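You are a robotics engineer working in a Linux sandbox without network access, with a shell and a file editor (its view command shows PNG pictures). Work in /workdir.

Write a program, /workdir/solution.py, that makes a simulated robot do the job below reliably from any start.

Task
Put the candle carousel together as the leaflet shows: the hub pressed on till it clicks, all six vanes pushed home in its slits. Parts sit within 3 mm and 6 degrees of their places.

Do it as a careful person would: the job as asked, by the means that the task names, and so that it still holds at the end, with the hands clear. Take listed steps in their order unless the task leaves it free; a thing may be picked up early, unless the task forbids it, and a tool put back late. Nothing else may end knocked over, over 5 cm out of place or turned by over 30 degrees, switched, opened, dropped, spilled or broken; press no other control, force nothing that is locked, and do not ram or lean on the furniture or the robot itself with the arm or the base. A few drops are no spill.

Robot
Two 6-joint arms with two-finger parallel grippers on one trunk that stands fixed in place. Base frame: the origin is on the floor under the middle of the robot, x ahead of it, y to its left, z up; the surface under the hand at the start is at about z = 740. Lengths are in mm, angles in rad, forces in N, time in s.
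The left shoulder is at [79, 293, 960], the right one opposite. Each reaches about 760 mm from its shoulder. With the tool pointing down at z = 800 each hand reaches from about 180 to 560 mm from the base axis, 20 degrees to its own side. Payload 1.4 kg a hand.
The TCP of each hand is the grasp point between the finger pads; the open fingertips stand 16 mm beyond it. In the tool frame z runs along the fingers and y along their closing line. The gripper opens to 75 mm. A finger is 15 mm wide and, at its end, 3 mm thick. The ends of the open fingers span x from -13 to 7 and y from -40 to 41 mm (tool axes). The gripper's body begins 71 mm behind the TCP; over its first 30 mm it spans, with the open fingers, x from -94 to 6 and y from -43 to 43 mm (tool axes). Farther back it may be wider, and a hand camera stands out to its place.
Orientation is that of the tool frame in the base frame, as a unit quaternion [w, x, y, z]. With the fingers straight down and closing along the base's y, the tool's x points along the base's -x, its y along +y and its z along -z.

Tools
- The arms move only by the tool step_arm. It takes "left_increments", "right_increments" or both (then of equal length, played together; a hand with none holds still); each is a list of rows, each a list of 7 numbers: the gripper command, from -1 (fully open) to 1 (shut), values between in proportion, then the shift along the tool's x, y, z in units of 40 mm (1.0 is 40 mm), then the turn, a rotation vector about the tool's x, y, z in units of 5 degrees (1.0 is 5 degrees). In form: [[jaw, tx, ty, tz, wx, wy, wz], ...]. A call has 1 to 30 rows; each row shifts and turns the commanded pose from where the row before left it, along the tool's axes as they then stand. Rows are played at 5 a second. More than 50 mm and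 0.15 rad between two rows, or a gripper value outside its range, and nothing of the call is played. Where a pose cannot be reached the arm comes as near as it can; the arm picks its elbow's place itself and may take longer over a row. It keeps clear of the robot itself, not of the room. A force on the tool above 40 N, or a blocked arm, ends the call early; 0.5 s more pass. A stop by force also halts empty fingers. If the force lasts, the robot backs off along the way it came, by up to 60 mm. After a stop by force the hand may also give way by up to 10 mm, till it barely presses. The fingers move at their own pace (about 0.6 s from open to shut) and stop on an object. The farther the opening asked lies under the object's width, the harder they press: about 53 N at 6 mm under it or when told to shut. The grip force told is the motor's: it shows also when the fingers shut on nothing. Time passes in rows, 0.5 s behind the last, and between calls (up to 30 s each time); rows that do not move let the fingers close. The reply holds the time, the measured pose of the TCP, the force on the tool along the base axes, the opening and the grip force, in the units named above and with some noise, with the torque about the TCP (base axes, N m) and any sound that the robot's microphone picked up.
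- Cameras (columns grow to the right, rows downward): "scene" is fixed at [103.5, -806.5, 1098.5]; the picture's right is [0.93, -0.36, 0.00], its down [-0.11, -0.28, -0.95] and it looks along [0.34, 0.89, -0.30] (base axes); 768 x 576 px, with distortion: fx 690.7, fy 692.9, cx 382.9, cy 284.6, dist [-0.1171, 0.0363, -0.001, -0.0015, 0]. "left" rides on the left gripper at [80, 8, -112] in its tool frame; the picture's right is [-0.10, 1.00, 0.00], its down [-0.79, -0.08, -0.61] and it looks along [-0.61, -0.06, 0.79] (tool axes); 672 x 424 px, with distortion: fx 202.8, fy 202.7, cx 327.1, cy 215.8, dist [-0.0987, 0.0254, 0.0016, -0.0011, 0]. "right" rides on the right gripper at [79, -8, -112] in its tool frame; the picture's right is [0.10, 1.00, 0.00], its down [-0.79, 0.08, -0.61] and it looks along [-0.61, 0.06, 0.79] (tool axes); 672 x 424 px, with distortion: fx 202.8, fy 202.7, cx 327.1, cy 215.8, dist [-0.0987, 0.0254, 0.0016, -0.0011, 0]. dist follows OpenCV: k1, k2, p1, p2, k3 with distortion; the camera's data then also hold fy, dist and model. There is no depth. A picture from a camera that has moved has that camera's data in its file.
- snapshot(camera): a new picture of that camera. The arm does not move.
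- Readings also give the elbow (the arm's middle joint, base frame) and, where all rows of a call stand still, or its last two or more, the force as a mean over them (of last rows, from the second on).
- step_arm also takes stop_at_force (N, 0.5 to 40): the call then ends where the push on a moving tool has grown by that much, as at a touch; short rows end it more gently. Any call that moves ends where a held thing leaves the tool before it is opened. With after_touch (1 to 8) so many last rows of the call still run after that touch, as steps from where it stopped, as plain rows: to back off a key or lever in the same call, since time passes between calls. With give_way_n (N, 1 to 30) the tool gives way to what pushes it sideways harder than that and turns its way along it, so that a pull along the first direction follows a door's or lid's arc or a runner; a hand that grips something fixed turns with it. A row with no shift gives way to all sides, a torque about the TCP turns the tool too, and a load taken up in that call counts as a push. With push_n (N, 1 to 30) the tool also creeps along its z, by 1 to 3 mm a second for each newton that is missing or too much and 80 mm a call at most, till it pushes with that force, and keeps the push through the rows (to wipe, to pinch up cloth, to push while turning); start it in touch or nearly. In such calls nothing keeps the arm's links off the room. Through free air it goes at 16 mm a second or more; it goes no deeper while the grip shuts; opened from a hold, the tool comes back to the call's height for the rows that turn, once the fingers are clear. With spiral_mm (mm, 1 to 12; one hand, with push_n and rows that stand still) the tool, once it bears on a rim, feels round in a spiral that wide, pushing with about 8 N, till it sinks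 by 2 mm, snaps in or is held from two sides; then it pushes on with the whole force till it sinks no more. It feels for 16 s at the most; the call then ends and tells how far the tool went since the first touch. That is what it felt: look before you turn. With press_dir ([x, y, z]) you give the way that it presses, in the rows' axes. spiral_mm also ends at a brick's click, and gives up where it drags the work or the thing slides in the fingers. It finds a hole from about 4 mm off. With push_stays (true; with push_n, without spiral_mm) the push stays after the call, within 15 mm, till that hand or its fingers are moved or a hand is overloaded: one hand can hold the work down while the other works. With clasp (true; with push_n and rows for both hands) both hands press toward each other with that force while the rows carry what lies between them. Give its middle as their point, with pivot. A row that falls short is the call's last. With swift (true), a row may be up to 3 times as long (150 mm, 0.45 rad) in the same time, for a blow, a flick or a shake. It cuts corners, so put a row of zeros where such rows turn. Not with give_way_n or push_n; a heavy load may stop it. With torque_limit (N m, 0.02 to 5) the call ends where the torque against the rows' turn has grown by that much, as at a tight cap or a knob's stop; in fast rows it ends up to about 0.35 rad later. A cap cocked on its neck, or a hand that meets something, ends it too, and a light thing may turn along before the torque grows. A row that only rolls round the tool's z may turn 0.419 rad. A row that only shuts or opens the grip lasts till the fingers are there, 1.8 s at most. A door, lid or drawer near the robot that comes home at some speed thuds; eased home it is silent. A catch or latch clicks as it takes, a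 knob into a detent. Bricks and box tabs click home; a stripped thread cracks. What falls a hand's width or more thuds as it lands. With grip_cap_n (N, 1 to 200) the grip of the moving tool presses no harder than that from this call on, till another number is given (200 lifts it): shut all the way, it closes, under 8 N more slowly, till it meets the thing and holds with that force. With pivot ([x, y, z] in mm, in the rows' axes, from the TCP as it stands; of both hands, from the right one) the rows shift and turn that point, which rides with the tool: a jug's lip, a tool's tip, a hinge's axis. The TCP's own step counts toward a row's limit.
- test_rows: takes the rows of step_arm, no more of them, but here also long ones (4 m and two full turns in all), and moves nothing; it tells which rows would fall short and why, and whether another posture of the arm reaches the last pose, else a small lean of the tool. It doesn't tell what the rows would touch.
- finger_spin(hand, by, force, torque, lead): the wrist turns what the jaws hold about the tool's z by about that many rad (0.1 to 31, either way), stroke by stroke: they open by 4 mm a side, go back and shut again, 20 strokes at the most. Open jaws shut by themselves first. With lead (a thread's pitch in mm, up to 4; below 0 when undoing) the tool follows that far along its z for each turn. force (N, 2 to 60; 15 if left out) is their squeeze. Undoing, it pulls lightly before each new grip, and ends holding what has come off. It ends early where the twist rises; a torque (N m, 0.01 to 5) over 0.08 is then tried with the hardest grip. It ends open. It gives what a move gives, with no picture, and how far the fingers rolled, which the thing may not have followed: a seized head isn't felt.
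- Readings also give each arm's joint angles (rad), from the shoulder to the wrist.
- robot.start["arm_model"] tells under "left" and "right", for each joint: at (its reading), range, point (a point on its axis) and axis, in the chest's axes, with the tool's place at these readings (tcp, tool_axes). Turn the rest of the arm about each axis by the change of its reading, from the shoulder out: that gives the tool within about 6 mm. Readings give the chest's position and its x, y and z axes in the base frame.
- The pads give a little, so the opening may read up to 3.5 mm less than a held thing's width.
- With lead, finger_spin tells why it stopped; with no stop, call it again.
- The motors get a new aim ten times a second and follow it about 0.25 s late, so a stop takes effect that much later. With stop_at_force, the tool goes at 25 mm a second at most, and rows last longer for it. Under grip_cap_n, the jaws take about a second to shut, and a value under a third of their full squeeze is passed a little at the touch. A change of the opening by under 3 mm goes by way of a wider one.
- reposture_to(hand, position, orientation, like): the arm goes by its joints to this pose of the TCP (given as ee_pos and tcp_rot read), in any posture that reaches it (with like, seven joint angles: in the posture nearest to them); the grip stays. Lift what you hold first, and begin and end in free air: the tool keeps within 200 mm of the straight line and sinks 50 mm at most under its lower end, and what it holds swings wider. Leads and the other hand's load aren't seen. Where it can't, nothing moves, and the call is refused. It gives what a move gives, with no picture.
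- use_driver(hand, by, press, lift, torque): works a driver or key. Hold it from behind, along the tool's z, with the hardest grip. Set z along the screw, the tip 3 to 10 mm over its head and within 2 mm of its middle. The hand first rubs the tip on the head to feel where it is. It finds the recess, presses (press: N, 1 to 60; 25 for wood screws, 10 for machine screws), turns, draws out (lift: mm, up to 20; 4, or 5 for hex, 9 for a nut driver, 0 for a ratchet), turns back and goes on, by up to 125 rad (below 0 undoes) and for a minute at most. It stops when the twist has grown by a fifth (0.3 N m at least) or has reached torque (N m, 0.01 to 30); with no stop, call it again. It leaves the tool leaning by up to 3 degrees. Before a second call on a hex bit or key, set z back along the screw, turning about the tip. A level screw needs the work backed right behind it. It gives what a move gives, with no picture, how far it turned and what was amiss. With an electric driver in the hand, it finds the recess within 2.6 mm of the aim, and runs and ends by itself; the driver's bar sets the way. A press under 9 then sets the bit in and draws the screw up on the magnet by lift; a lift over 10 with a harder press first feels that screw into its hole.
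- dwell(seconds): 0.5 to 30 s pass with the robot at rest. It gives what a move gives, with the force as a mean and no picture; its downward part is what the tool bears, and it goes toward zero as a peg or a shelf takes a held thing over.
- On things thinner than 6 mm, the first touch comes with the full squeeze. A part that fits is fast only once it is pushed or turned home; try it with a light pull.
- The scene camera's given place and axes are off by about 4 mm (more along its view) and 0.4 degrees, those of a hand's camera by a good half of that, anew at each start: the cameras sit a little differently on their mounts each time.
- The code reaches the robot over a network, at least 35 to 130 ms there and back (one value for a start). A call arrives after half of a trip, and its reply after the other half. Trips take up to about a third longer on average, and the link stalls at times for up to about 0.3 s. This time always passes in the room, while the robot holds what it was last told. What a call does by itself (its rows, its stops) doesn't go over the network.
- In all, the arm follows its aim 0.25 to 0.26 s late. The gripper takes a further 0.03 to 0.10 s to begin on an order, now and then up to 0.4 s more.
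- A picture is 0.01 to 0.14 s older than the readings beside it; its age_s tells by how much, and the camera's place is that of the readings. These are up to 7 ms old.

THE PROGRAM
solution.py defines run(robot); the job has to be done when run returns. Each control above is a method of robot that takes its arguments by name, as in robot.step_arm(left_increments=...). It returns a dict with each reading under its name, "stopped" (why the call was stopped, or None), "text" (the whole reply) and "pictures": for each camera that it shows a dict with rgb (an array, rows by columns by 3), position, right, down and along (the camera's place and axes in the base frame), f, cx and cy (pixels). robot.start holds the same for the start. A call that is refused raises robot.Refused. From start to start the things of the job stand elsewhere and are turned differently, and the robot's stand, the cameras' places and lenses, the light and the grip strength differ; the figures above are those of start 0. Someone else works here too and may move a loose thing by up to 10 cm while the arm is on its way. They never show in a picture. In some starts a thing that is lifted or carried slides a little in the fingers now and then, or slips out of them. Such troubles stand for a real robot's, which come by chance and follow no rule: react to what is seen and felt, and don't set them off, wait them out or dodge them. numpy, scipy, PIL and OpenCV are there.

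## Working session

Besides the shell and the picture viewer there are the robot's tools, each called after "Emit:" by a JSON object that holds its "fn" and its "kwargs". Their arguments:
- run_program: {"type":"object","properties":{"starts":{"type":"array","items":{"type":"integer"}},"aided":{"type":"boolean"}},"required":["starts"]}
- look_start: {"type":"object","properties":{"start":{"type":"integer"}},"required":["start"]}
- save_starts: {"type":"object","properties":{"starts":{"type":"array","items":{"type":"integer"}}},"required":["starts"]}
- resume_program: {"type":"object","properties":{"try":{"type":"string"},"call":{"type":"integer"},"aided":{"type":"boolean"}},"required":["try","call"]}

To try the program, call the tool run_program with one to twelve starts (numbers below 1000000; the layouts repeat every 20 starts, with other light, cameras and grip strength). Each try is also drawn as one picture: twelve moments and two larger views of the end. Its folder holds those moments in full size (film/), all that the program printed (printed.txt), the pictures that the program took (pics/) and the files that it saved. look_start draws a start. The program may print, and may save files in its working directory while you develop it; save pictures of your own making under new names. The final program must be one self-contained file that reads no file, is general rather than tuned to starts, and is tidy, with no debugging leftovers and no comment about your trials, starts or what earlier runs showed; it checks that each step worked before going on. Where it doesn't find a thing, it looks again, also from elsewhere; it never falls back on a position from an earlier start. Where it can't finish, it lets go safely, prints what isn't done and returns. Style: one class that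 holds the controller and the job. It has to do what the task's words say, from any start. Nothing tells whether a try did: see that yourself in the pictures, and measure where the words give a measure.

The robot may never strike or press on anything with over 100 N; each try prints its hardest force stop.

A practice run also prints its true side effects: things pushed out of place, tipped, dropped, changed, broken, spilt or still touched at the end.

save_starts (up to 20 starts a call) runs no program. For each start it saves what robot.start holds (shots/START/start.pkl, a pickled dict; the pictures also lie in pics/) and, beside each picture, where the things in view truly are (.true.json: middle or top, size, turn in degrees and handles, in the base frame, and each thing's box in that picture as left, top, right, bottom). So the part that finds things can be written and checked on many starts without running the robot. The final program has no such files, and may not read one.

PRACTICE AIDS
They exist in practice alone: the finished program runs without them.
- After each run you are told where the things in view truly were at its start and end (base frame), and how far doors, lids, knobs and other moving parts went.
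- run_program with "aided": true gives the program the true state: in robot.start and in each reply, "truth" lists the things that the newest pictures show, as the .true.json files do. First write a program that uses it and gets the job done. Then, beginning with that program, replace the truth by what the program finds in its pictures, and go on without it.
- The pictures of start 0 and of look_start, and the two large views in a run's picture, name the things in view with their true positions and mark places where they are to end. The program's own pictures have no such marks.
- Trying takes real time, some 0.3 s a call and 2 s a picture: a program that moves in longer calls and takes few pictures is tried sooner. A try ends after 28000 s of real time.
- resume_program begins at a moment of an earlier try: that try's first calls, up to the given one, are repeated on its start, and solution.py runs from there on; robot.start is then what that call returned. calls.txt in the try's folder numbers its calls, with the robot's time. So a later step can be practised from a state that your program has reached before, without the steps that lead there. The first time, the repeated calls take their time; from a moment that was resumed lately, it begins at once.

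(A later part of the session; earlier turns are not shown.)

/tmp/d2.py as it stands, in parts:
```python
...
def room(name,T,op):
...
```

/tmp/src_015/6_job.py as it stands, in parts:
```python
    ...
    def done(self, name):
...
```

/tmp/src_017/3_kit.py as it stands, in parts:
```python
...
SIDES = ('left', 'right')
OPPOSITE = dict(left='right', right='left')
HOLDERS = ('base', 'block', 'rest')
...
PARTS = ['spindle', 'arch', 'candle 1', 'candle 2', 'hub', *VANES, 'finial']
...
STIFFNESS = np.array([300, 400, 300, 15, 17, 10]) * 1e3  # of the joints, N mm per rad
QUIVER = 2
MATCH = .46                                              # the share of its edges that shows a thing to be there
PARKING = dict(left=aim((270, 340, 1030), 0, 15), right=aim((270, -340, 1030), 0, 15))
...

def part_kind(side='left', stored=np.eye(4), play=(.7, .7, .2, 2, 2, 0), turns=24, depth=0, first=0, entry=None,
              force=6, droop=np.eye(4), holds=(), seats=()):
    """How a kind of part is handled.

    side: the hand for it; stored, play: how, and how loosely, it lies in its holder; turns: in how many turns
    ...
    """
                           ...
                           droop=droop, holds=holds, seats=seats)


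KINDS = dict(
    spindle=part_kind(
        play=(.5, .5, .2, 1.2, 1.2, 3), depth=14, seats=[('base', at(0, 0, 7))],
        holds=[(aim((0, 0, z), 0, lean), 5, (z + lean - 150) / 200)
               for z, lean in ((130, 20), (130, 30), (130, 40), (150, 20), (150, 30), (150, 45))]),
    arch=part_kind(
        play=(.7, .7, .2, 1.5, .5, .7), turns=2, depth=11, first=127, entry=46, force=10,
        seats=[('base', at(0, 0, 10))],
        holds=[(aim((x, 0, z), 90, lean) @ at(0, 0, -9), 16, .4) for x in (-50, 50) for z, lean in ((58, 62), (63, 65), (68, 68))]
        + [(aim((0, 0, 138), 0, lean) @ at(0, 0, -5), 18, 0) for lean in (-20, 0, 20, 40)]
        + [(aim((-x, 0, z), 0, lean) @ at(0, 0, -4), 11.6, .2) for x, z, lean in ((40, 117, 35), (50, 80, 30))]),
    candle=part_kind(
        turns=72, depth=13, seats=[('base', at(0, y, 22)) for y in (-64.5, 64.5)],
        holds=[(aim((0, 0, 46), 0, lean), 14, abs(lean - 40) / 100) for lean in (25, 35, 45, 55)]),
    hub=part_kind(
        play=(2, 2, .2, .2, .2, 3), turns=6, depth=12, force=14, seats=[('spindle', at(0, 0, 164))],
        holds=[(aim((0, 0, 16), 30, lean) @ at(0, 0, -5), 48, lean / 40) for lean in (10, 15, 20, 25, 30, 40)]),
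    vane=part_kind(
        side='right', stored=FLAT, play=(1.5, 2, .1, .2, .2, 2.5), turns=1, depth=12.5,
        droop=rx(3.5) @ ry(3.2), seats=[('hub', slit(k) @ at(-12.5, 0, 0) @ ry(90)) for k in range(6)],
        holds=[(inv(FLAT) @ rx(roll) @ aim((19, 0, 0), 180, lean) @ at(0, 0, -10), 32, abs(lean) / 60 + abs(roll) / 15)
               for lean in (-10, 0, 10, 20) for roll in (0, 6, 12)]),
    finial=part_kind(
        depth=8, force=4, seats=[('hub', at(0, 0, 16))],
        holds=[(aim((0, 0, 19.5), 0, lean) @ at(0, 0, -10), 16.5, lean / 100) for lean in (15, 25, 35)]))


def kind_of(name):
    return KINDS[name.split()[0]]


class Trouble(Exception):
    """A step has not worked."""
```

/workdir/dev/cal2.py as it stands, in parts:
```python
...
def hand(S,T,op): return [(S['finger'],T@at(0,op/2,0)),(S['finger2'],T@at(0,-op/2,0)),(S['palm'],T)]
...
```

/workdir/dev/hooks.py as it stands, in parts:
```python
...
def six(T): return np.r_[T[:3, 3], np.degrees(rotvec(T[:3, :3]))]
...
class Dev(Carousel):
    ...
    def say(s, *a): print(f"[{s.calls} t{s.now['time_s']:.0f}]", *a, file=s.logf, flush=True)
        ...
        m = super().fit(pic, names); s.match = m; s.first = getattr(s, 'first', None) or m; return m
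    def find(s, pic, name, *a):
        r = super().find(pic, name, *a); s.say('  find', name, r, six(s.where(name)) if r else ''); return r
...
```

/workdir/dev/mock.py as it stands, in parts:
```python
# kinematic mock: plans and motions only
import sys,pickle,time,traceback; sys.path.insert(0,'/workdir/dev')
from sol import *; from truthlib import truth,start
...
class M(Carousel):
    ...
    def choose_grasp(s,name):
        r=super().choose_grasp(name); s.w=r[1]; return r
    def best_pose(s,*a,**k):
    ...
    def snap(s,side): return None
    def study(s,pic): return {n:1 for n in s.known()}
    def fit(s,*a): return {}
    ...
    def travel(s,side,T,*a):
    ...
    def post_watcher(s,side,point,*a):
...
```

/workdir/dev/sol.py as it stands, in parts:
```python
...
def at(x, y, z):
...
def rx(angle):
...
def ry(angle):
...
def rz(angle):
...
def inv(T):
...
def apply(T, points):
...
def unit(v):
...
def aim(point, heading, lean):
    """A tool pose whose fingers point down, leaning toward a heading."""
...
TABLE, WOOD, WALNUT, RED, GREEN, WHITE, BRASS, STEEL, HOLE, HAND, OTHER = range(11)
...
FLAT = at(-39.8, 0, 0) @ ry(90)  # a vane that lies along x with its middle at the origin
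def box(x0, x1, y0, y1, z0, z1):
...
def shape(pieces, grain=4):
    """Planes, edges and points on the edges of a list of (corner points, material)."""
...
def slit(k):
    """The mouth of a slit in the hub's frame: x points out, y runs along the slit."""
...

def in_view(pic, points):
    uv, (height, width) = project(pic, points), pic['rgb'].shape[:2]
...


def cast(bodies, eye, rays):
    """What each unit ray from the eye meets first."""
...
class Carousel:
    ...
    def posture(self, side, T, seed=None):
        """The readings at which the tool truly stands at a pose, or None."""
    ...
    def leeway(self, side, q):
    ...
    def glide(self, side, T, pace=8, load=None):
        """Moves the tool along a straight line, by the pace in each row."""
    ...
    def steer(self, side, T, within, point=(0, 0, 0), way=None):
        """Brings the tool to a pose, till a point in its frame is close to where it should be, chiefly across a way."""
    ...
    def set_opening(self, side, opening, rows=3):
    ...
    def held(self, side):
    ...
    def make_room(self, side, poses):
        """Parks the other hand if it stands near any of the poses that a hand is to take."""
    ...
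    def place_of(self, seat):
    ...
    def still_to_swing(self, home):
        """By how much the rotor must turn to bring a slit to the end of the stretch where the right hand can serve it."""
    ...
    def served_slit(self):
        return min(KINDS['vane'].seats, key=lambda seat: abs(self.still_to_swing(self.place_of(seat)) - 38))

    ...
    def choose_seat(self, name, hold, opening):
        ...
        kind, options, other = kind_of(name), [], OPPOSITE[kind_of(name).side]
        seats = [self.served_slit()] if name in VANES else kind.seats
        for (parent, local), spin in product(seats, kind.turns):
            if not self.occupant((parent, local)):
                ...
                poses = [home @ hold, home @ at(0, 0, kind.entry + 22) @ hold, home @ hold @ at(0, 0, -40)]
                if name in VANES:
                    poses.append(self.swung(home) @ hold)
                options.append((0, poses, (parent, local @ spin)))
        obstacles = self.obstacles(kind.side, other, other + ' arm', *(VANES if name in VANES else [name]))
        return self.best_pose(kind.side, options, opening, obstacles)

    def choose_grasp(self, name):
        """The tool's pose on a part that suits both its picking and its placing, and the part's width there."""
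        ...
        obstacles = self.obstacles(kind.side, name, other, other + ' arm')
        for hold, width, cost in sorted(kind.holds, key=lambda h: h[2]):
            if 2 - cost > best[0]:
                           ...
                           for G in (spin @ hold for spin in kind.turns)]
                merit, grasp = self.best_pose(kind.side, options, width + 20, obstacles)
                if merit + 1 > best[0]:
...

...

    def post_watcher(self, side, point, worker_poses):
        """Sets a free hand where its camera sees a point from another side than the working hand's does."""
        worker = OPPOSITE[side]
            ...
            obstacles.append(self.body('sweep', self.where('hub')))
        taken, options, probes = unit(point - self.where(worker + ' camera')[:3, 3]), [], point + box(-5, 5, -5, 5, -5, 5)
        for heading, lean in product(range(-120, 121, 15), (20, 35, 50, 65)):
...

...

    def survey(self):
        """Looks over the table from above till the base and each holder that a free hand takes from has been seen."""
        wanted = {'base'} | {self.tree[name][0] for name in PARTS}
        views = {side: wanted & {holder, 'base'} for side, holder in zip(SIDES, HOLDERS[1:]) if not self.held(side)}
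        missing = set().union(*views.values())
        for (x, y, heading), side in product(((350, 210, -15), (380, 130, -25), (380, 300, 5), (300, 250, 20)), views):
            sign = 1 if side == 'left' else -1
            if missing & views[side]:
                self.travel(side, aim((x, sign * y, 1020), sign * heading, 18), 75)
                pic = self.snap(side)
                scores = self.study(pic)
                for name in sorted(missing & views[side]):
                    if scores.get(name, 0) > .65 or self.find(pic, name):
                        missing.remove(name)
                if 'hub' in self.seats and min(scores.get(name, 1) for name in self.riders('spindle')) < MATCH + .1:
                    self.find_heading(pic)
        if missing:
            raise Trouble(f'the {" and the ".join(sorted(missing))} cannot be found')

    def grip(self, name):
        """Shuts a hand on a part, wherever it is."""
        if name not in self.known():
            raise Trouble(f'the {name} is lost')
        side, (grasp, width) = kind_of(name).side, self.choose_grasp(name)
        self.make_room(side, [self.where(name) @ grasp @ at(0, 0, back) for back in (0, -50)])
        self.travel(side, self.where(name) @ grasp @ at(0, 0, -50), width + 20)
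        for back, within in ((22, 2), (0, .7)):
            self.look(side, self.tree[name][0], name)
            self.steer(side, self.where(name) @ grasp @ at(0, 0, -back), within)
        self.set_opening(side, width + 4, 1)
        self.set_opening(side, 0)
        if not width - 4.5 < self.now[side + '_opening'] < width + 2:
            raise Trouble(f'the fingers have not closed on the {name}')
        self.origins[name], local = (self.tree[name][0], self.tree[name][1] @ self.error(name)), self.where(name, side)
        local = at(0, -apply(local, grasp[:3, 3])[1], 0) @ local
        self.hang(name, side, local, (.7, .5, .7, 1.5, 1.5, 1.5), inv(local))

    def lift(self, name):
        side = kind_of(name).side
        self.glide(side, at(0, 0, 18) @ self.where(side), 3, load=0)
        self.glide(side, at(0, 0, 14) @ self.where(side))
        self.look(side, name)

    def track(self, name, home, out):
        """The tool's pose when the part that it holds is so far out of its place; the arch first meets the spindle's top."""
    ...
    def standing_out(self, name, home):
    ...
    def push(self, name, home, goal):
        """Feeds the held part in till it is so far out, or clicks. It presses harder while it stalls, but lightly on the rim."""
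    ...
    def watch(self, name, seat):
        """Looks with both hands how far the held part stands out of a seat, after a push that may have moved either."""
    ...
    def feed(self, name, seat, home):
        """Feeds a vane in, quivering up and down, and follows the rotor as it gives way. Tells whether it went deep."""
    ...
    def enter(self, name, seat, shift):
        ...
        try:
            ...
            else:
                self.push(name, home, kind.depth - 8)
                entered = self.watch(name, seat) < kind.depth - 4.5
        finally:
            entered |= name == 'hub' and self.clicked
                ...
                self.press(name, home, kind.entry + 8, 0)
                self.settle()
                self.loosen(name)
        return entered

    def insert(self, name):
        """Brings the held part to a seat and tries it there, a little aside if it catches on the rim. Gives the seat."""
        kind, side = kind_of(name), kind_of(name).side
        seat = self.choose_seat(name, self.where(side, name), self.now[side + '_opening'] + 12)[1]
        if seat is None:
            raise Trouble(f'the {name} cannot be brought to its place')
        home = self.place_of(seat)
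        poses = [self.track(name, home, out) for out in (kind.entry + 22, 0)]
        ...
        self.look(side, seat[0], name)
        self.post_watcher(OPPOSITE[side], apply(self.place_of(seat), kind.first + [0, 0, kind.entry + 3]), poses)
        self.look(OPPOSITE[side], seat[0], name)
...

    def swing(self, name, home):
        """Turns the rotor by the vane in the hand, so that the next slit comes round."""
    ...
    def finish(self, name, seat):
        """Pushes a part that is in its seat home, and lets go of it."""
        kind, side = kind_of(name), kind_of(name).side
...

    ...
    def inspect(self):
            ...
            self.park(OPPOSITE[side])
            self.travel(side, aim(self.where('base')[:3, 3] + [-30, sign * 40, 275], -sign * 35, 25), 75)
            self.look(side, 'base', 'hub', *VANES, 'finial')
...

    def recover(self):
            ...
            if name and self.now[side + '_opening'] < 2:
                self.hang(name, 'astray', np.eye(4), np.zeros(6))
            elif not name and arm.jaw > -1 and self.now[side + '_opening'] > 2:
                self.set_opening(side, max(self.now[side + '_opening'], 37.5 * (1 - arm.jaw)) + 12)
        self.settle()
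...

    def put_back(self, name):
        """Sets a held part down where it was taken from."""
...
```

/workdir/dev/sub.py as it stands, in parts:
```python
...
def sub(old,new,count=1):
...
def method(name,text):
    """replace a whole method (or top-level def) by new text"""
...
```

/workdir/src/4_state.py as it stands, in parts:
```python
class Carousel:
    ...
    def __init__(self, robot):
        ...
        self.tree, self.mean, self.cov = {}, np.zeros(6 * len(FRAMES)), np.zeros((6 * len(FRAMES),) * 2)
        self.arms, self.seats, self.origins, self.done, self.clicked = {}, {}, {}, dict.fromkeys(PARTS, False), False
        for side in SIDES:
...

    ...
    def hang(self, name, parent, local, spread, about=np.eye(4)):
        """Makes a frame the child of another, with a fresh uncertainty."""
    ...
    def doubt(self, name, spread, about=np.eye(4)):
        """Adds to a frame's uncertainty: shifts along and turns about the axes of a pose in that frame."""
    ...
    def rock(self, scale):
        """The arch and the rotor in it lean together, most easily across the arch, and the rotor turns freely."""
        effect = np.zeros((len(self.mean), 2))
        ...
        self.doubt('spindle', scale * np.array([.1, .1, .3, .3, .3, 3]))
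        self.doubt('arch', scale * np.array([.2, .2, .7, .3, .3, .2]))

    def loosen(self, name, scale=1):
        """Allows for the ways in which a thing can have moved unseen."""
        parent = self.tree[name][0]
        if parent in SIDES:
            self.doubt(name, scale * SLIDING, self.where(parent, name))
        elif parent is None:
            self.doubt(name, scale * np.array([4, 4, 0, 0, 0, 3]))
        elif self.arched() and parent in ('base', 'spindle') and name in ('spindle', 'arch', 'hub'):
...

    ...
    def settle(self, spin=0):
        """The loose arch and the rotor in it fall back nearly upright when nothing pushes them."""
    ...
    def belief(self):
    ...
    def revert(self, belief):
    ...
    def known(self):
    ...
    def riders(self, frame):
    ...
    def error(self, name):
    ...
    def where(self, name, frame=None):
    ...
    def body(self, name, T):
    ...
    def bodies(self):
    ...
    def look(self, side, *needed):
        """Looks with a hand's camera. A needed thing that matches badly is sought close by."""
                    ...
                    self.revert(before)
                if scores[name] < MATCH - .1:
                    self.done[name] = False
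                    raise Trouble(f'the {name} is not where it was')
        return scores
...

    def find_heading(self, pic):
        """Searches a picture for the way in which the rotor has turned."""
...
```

View /workdir/v/m.png

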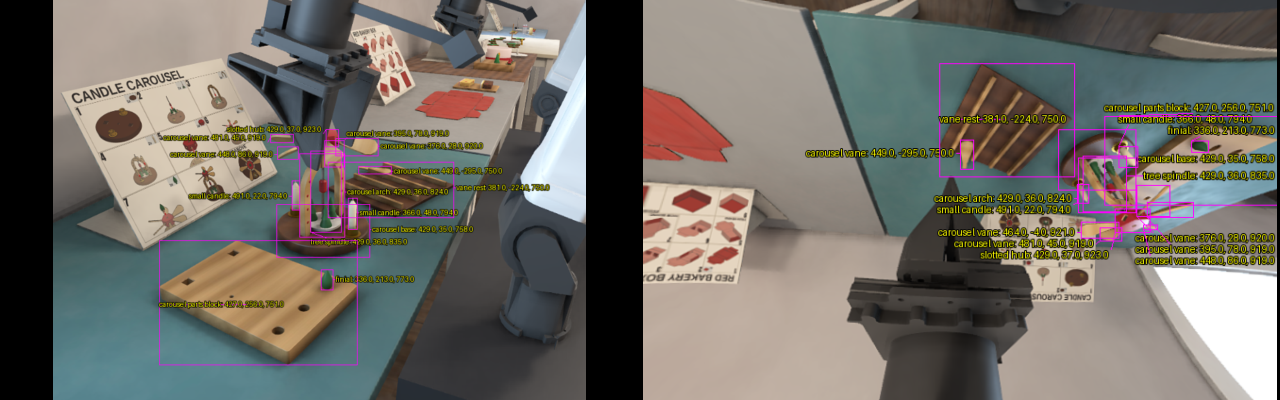

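```bash
cd /workdir; export OMP_NUM_THREADS=1
cat > /tmp/ed3.py <<'E'
import sys; sys.path.insert(0,'/workdir/dev')
from sub import *
sub("QUIVER = 2\n","")
method('part_kind','''
def part_kind(colour, lying, holds, seats, depth, side='left', stored=np.eye(4), play=(.7, .7, .2, 2, 2, 0), turns=24,
              first=0, entry=None, force=6, droop=np.eye(4), deep=16):
    """How a kind of part is handled.

    lying: its poses on a flat surface; holds: (tool pose on it, width, cost); seats: (frame, its pose there);
    depth: how far its foot goes into the seat; side: the hand for it; stored, play: how, and how loosely, it lies in
    its holder; turns: in how many turns about its z it is the same; first: the height of a point that has to be
    threaded first, and how far out the part is then (entry); force: the hardest push it may need; droop: how it sinks
    in its seat; deep: how far the fingertips reach past a hold where there is room.
    """
    holds = [(T @ at(0, 0, reach - 16), width, cost + (deep - reach) / 3)
             for T, width, cost in holds for reach in {deep, 6, 3, 1}]
    return SimpleNamespace(colour=colour, lying=lying, holds=sorted(holds, key=lambda hold: hold[2]), seats=seats,
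                           depth=depth, side=side, stored=stored, play=play, first=np.array([0, 0, first]),
                           turns=[rz(360 * k / turns) for k in range(turns)], entry=entry or depth, force=force, droop=droop)
''')
s=open('/workdir/src/3_kit.py').read(); a=s.index('KINDS = dict('); b=s.index('def kind_of')
s=s[:a]+'''KINDS = dict(
    spindle=part_kind(
        WHITE, [at(0, 0, 33.5) @ ry(101.5) @ at(0, 0, -22) @ rz(spin) for spin in (0, 60)],
        [(aim((0, 0, z), 0, lean), 5, (z + lean - 150) / 200)
         for z, lean in ((130, 20), (130, 30), (130, 40), (150, 20), (150, 30), (150, 45), (130, 60))],
        [('base', at(0, 0, 7))], depth=14, play=(.5, .5, .2, 1.2, 1.2, 3)),
    arch=part_kind(
        WOOD, [at(0, 0, 7.5) @ rx(88.5) @ at(0, 0, -85)],
        [(aim((x, 0, z), 90, lean), 16, .4) for x in (-50, 50) for z, lean in ((58, 62), (63, 65), (68, 68))]
        + [(aim((0, 0, 138), 0, lean) @ at(0, 0, 4), 18, 0) for lean in (-20, 0, 20, 40)]
        + [(aim((-x, 0, z), 0, lean) @ at(0, 0, 5), 11.6, .2) for x, z, lean in ((40, 117, 35), (50, 80, 30))],
        [('base', at(0, 0, 10))], depth=11, play=(.7, .7, .2, 1.5, .5, .7), turns=2, first=127, entry=46, force=10, deep=7),
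    candle=part_kind(
        WHITE, [at(0, 0, 7) @ ry(90) @ at(0, 0, -31)],
        [(aim((0, 0, 46), 0, lean), 14, abs(lean - 40) / 100) for lean in (25, 35, 45, 55)] + [(aim((0, 0, 46), 0, 65), 14, 1)],
        [('base', at(0, y, 22)) for y in (-64.5, 64.5)], depth=13, turns=72),
    hub=part_kind(
        RED, [np.eye(4), at(0, 0, 24) @ ry(90) @ at(0, 0, -12)],
        [(aim((0, 0, 16), 30, lean), 48, lean / 40) for lean in (10, 15, 20, 25, 30, 40)],
        [('spindle', at(0, 0, 164))], depth=12, play=(2, 2, .2, .2, .2, 3), turns=6, force=14, deep=11),
    vane=part_kind(
        WOOD, [at(0, 0, 2) @ FLAT],
        [(inv(FLAT) @ rx(roll) @ aim((x, 0, 0), 180, lean), width, abs(lean - 15) / 40 + abs(roll) / 15 + (19 - x) / 10)
         for x, width in ((19, 32), (2, 24.5)) for lean in (-10, 0, 8, 15, 22) for roll in (0, 6, 12)],
        [('hub', slit(k) @ at(-12.5, 0, 0) @ ry(90)) for k in range(6)], depth=12.5, side='right', stored=FLAT,
        play=(1.5, 2, .1, .2, .2, 2.5), turns=1, force=4, droop=rx(3.5) @ ry(3.2), deep=11),
    finial=part_kind(
        GREEN, [at(0, 0, 8.2) @ ry(90) @ at(0, 0, -21)],
        [(aim((0, 0, 19.5), 0, lean), 16.5, lean / 100) for lean in (15, 25, 35)]
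        + [(aim((0, 0, 19.5), 0, lean), 16.5, 1) for lean in (50, 65)],
        [('hub', at(0, 0, 16))], depth=8, force=4, deep=6))


'''+s[b:]
open('/workdir/src/3_kit.py','w').write(s)
sub("for hold, width, cost in sorted(kind.holds, key=lambda h: h[2]):","for hold, width, cost in kind.holds:")
sub('''        self.doubt('arch', scale * np.array([.2, .2, .7, .3, .3, .2]))
''','''        self.doubt('arch', scale * np.array([.2, .2, .7, .3, .3, .2]))
        for name in VANES:
            if self.tree[name][0] == 'hub':
                self.doubt(name, scale * np.array([.1, .1, .3, 2.5, 1.5, 2]), at(0, 0, 6))
''')
sub('''"""The arch and the rotor in it lean together, most easily across the arch, and the rotor turns freely."""''','''"""The arch and the rotor lean together, most easily across the arch; the rotor turns and its vanes have play."""''')
sub("        elif parent is None:\n","        elif name in HOLDERS:\n")
sub("self.arms, self.seats, self.origins, self.done, self.clicked = {}, {}, {}, dict.fromkeys(PARTS, False), False","self.arms, self.seats, self.origins = {}, {}, {}\n        self.done, self.missed, self.clicked = dict.fromkeys(PARTS, False), set(), False")
sub('''                if scores[name] < MATCH - .1:
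                    self.done[name] = False
                    raise Trouble''','''                if scores[name] < MATCH - .1 and name != self.held(OPPOSITE[side]):
                    self.done[name] = False
                    self.missed.add(name)
                    raise Trouble''')
sub('''    def find_heading(self, pic):''','''    def find_part(self, pic, name):
        """Searches a picture for a part that has fallen: a patch of its colour where the known things have none."""
        kind, camera, before, best = kind_of(name), self.where(pic['camera']), self.belief(), (.68, None)
        self.hang(name, 'astray', np.eye(4), np.zeros(6))
        shares, rays = pic['shares'][kind.colour, ::2, ::2], sight_lines(pic, 2) @ camera[:3, :3].T
        hit = cast(self.bodies(), camera[:3, 3], rays)
        points, astray = camera[:3, 3] + rays * hit.depth[:, None], self.belief()
        explained = cv2.dilate(np.isin(hit.material, (kind.colour, HAND)).reshape(shares.shape).astype(np.uint8), None)
        near = (np.abs(points - [420, 0, 755]) < [220, 560, 25]).all(1).reshape(shares.shape)
        patches = cv2.connectedComponents(((shares > .5) & near & (explained == 0)).astype(np.uint8))[1].ravel()
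        areas = np.bincount(patches, (patches > 0) * (2 * hit.depth / pic['f']) ** 2)
        for patch, lying, heading in product(np.argsort(-areas)[:3], kind.lying, range(0, 360, 30)):
            if areas[patch] > 60:
                self.revert(astray)
                spot = np.median(points[patches == patch], 0)
                self.hang(name, None, at(*spot) @ rz(heading) @ lying, (9, 9, 3, 4, 4, 12), inv(lying))
                count, score = self.fit(pic, [name]).get(name, (0, 0))
                best = max(best, (score * count / (count + 3), self.belief()), key=lambda b: b[0])
        self.revert(best[1] or before)
        return best[1] is not None

    def find_heading(self, pic):''')
sub('''def in_view(pic''','''def sight_lines(pic, spacing):
    """The unit rays of a grid of pixels, row by row, in the camera's frame."""
    pixels = np.mgrid[:pic['rgb'].shape[0]:spacing, :pic['rgb'].shape[1]:spacing][::-1].reshape(2, -1).T.astype(float)
    lens = np.array([[pic['f'], 0, pic['cx']], [0, pic['fy'], pic['cy']], [0, 0, 1]], float)
    flat = cv2.undistortPoints(pixels[:, None].copy(), lens, np.array(pic['dist'], float))[:, 0]
    return unit(np.c_[flat, np.ones(len(flat))])


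def in_view(pic''')
sub("still_to_swing(self.place_of(seat)) - 38))","still_to_swing(self.place_of(seat)) - 42))")
sub('''        seats = [self.served_slit()] if name in VANES else kind.seats
        for (parent, local), spin in product(seats, kind.turns):''','''        for (parent, local), spin in product(kind.seats, kind.turns):''')
sub('''merit, grasp = self.best_pose(kind.side, options, width + 20, obstacles)''','''merit, grasp = self.best_pose(kind.side, options, width + self.finger_room(name), obstacles)''')
sub('''    def choose_grasp(self, name):''','''    def fallen(self, name):
        return self.tree[name][0] is None

    def finger_room(self, name):
        return 8 if self.fallen(name) else 20

    def choose_grasp(self, name):''')
sub('''    def post_watcher(self, side, point, worker_poses):
        """Sets a free hand where its camera sees a point from another side than the working hand's does."""''','''    def post_watcher(self, side, point, camera, worker_poses=()):
        """Sets a free hand where it sees a point from another side than a camera does, clear of the working hand."""''')
sub("unit(point - self.where(worker + ' camera')[:3, 3])","unit(point - self.where(camera)[:3, 3])")
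sub("kind.first + [0, 0, kind.entry + 3]), poses)","kind.first + [0, 0, kind.entry + 3]), side + ' camera', poses)")
method('survey','''
    def survey(self):
        """Looks over the table from above for the base, the holders still in use and the parts that were missed."""
        wanted = {'base'} | {self.tree[name][0] for name in PARTS} | self.missed - {self.held(side) for side in SIDES}
        views = {side: [name for name in ('base', holder, *(part for part in PARTS if kind_of(part).side == side))
                        if name in wanted] for side, holder in zip(SIDES, HOLDERS[1:]) if not self.held(side)}
        missing, self.missed = set().union(*views.values()), set(PARTS) - set(self.known())
        for (x, y, heading), side in product(((350, 210, -15), (380, 130, -25), (380, 300, 5), (300, 250, 20)), views):
            sign = 1 if side == 'left' else -1
            if missing.intersection(views[side]):
                self.travel(side, aim((x, sign * y, 1020), sign * heading, 18), 75)
                pic = self.snap(side)
                scores = self.study(pic)
                for name in (name for name in views[side] if name in missing):
                    if scores.get(name, 0) > .65 or name in HOLDERS and self.find(pic, name):
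                        missing.remove(name)
                    elif name in PARTS and self.find_part(pic, name):
                        missing.remove(name)
                        self.seats.pop(name, None)
                if 'hub' in self.seats and min(scores.get(name, 1) for name in self.riders('spindle')) < MATCH + .1:
                    self.find_heading(pic)
        missing -= set(PARTS) & set(self.known())
        if missing:
            raise Trouble(f'the {" and the ".join(sorted(missing))} cannot be found')
''')
sub("missing, self.missed = set().union(*views.values()), set(PARTS) - set(self.known())","missing, self.missed = set().union(*views.values()), {name for name in PARTS if self.tree[name][0] == 'astray'}")
sub('''                self.hang(name, 'astray', np.eye(4), np.zeros(6))
            elif''','''                self.hang(name, 'astray', np.eye(4), np.zeros(6))
                self.missed.add(name)
            elif''')
method('grip','''
    def grip(self, name):
        """Shuts a hand on a part. One that has fallen is first seen from more sides, and the fingertips go down to rest."""
        side = kind_of(name).side
        for _ in range(2 * self.fallen(name)):
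            self.loosen(name, 2)
            self.post_watcher(side, apply(self.where(name), self.body(name, np.eye(4)).form.centre), side + ' camera')
            self.look(side, name)
        grasp, width = self.choose_grasp(name)
        self.make_room(side, [self.where(name) @ grasp @ at(0, 0, back) for back in (0, -50)])
        self.travel(side, self.where(name) @ grasp @ at(0, 0, -50), width + self.finger_room(name))
        for back, within in ((22, 2), (0, .7)):
            self.look(side, self.tree[name][0], name)
            self.steer(side, self.where(name) @ grasp @ at(0, 0, -back), within)
        if self.fallen(name):
            self.glide(side, at(0, 0, -2.5) @ self.where(side), load=0)
        self.set_opening(side, width + 4, 1)
        self.set_opening(side, 0)
        if not width - 4.5 < self.now[side + '_opening'] < width + 2:
            raise Trouble(f'the fingers have not closed on the {name}')
        self.origins[name], local = (self.tree[name][0], self.tree[name][1] @ self.error(name)), self.where(name, side)
        local = at(0, -apply(local, grasp[:3, 3])[1], 0) @ local
        self.hang(name, side, local, (.7, .5, .7, 1.5, 1.5, 1.5), inv(local))
''')
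sub("            self.loosen(name, 2)\n            self.post_watcher(side, apply(self.where(name), self.body(name, np.eye(4)).form.centre)","            self.post_watcher(side, self.body(name, self.where(name)).box[0]")
method('feed','')
sub('''            if name in VANES:
                entered = self.feed(name, seat, home)
            else:
                self.push(name, home, kind.depth - 8)
                entered = self.watch(name, seat) < kind.depth - 4.5
''','''            self.push(name, home, kind.depth - 8)
            entered = self.watch(name, seat) < kind.depth - (2.8 if name in VANES else 4.5)
''')
sub('''        self.look(side, name)
        self.look(OPPOSITE[side], seat[0], name)
        return self.standing''','''        self.look(side, 'base', name)
        self.look(OPPOSITE[side], seat[0], name)
        return self.standing''')
sub('''        if seat is None:
            raise''','''        if seat is None:
            self.put_back(name)
            raise''')
sub('''        self.settle()
        home = self.place_of(seat)
        try:
            if name not in VANES:
                self.push(name, home, -3.5 if name == 'hub' else -.5)
            elif set(VANES) - {name, *self.seats}:
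                self.swing(name, home)
        finally:
            part = self.where(name)
''','''        try:
            for _ in range(4 if name in VANES and name not in self.seats else 0):
                self.push(name, self.place_of(seat), max(self.standing_out(name, self.place_of(seat)) - 9, -3))
                if self.watch(name, seat) < 2.5:
                    break
            self.settle()
            if name not in VANES:
                self.push(name, self.place_of(seat), -3.5 if name == 'hub' else -.5)
            elif set(VANES) - {name, *self.seats}:
                self.swing(name, self.place_of(seat))
        finally:
            part, home = self.where(name), self.place_of(seat)
''')
sub('''"""Pushes a part that is in its seat home, and lets go of it."""''','''"""Pushes a part that is in its seat home, and lets go of it. The rotor gives way before a vane and is followed."""''')
sub("turns=1, force=4, droop","turns=1, force=4, droop")
sub('''            self.travel(side, aim(self.where('base')[:3, 3] + [-30, sign * 40, 275], -sign * 35, 25), 75)''','''            views = [aim(self.where('base')[:3, 3] + [-30, sign * 40, 275], -sign * 35, lean) for lean in (25, 35, 45)]
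            self.travel(side, max(views, key=lambda T: min(self.leeway(side, self.posture(side, T)), .15)), 75)''')
sub("    def find(s, pic, name, *a):","""    def find_part(s, pic, name):
        t = time.time(); r = super().find_part(pic, name); s.say('  find_part', name, r, six(s.where(name) @ inv(kind_of(name).lying[0])) if r else '', f'{time.time() - t:.0f}s'); return r
    def choose_grasp(s, name):
        t = time.time(); g, w = super().choose_grasp(name); G = s.where(name) @ g
        s.say('  grasp', name, g[:3, 3], w, f'lean {np.degrees(np.arccos(-G[2, 2])):.0f} {time.time() - t:.0f}s'); return g, w
    def find(s, pic, name, *a):""")
E
python3 /tmp/ed3.py && python3 dev/build.py lib && sed -i "s/r=super().choose_grasp(name); s.w=r\[1\]; return r/r=super().choose_grasp(name); s.w=r[1]; s.out.append(str(r[0][:3,3].round()).replace(' ',',').replace(',,',',').replace('.','') if name in VANES else ''); return r/" dev/mock.py && (timeout 570 python3 dev/mock.py '[12,18]' > /tmp/m1.txt 2>&1 & timeout 570 python3 dev/mock.py '[17,19]' > /tmp/m2.txt 2>&1; wait; cat /tmp/m1.txt /tmp/m2.txt | cut -c1-1000)
```

```text
The carousel is together.
12 116s sim658 |sp  w187@-144^9 l-34/20m1.0 |ar  w197@-167^8 l-94/35m0.9 |ca  P w236@-115^12 l-34/45m1.0 |ca  w197@-136^38 l-104/55m0.6 |hu  P w228@-107^13 l-4/15m1.0 |va [-5,-0,59] P w236@127^45 r10/36m0.9 |va [-5,-0,59] P w236@112^45 r-2/36m0.9 |va [-5,-0,60] w236@127^45 r9/38m0.9 |va [-5,-0,42] P w236@76^35 r-16/35m-0.3 |va [-5,-0,59] w236@97^45 r-16/35m0.8 |va [-5,-0,59] w236@112^45 r-2/36m0.9 |sq[('r',(-1,0,10)),('l',(-1,0,55))] |sq[('l',(-1,0,10)),('r',(1,0,25))] P |sq[('l',(-1,0,10)),('r',(1,0,10))] |fi  P w228@-107^13 l-31/15m-0.5 P P P
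The carousel is together.
18 99s sim614 |sp  w187@-144^9 l-37/20m1.0 |ar  P w197@-90^19 l-7/68m0.3 |ca  w236@-115^12 l-32/45m1.0 |ca  w197@-121^38 l-97/45m0.4 |hu  w228@-107^13 l-37/20m1.0 |va [-5,-0,60] P w235@112^46 r-12/38m1.0 |va [-5,-0,60] w235@127^46 r6/38m0.9 |va [-5,-0,60] w235@127^46 r6/38m0.9 |va [-5,-0,60] w235@127^46 r6/38m0.9 |va [-5,-0,60] w235@127^46 r6/38m0.9 |va [-5,-0,60] w235@127^46 r6/38m0.9 |sq[('r',(-1,0,10)),('l',(-1,20,55))] |sq[('l',(-1,0,10)),('r',(1,0,40))] P |sq[('l',(-1,0,25)),('r',(1,0,10))] |fi  P w236@-115^12 l-34/25m-0.6 P P P
The carousel is together.
17 100s sim646 |sp  w228@-107^13 l-45/20m1.0 |ar  w197@-180^19 l-90/30m0.6 |ca  P w236@-115^12 l-40/45m1.0 |ca  w236@-157^46 l-110/55m0.9 |hu  P w228@-107^13 l-30/15m0.8 |va [-5,-0,60] P w235@111^46 r-5/38m0.9 |va [-5,-0,60] w235@126^46 r5/38m0.9 |va [-5,-1,59] P w235@91^36 r-20/41m0.9 |va [-5,-0,60] w235@126^46 r5/38m0.9 |va [-5,-0,60] w235@126^46 r5/38m0.9 |va [-5,-1,59] P w235@91^36 r-20/41m0.9 |sq[('r',(-1,0,10)),('l',(-1,0,55))] |sq[('l',(-1,0,10)),('r',(1,0,25))] P |sq[('l',(-1,0,10)),('r',(1,0,10))] |fi  P w236@-115^12 l-35/25m-0.6 P P P
The carousel is together.
19 97s sim645 |sp  w188@-144^9 l-36/20m1.0 |ar  w198@-167^8 l-81/35m0.9 |ca  P w236@-100^12 l-21/45m1.0 |ca  w275@-178^18 l-101/55m0.9 |hu  P w228@-107^13 l-21/20m1.0 |va [-5,-0,60] P w236@126^45 r4/38m0.9 |va [-5,-0,60] w236@126^45 r5/38m0.9 |va [-5,-0,60] w236@126^45 r5/38m0.9 |va [-5,-0,59] P w198@77^8 r-20/35m0.8 |va [-5,-0,59] w236@111^45 r-7/36m0.9 |va [-5,-0,59] w236@111^45 r-7/36m0.9 |sq[('r',(-1,0,10)),('l',(-1,20,40))] |sq[('l',(-1,0,10)),('r',(1,0,25))] P |sq[('l',(-1,0,10)),('r',(1,0,10))] |fi  P w228@-122^13 l-35/25m-0.6 P P P
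```

```bash
cd /workdir; ls; ls src dev runs | head -100; wc -l src/*.py
```

```text
dev
pics
runs
shots
solution.py
src
start0
v
dev:
ba.py
build.py
cal2.py
calib.py
dim.json
e1.py
e2.py
e3.py
err2.py
errmodel.py
fingers.py
fits.pkl
geo.py
hooks.py
kin0.py
lg.sh
lr.sh
mock.py
mont.py
ortho.py
reach.py
resume.py
show.py
show1.py
show2.py
slides.py
sol.py
stiff.py
sub.py
t1.py
truthlib.py
vh.py
vs.py
watchdog.py
x2.py
xlib.py

runs:
002_start0
003_start0
003_start13
003_start7
004_start0
005_start0
006_start0
007_start0
007_start1
007_start13
007_start18
008_start0
009_start0
010_start0
011_start0
012_start0
013_start0
014_start0
015_start0
016_start100
016_start101
016_start102
016_start103
016_start104
016_start105
016_start106
016_start107
016_start108
016_start109
016_start110
016_start111
017_start112
017_start113
017_start114
017_start115
017_start116
017_start117
017_start118
017_start119
017_start120
017_start121
017_start122
017_start123

src:
1_geometry.py
2_vision.py
3_kit.py
4_state.py
5_move.py
6_job.py
  280 src/1_geometry.py
  180 src/2_vision.py
   81 src/3_kit.py
  316 src/4_state.py
  177 src/5_move.py
  424 src/6_job.py
 1458 total
```

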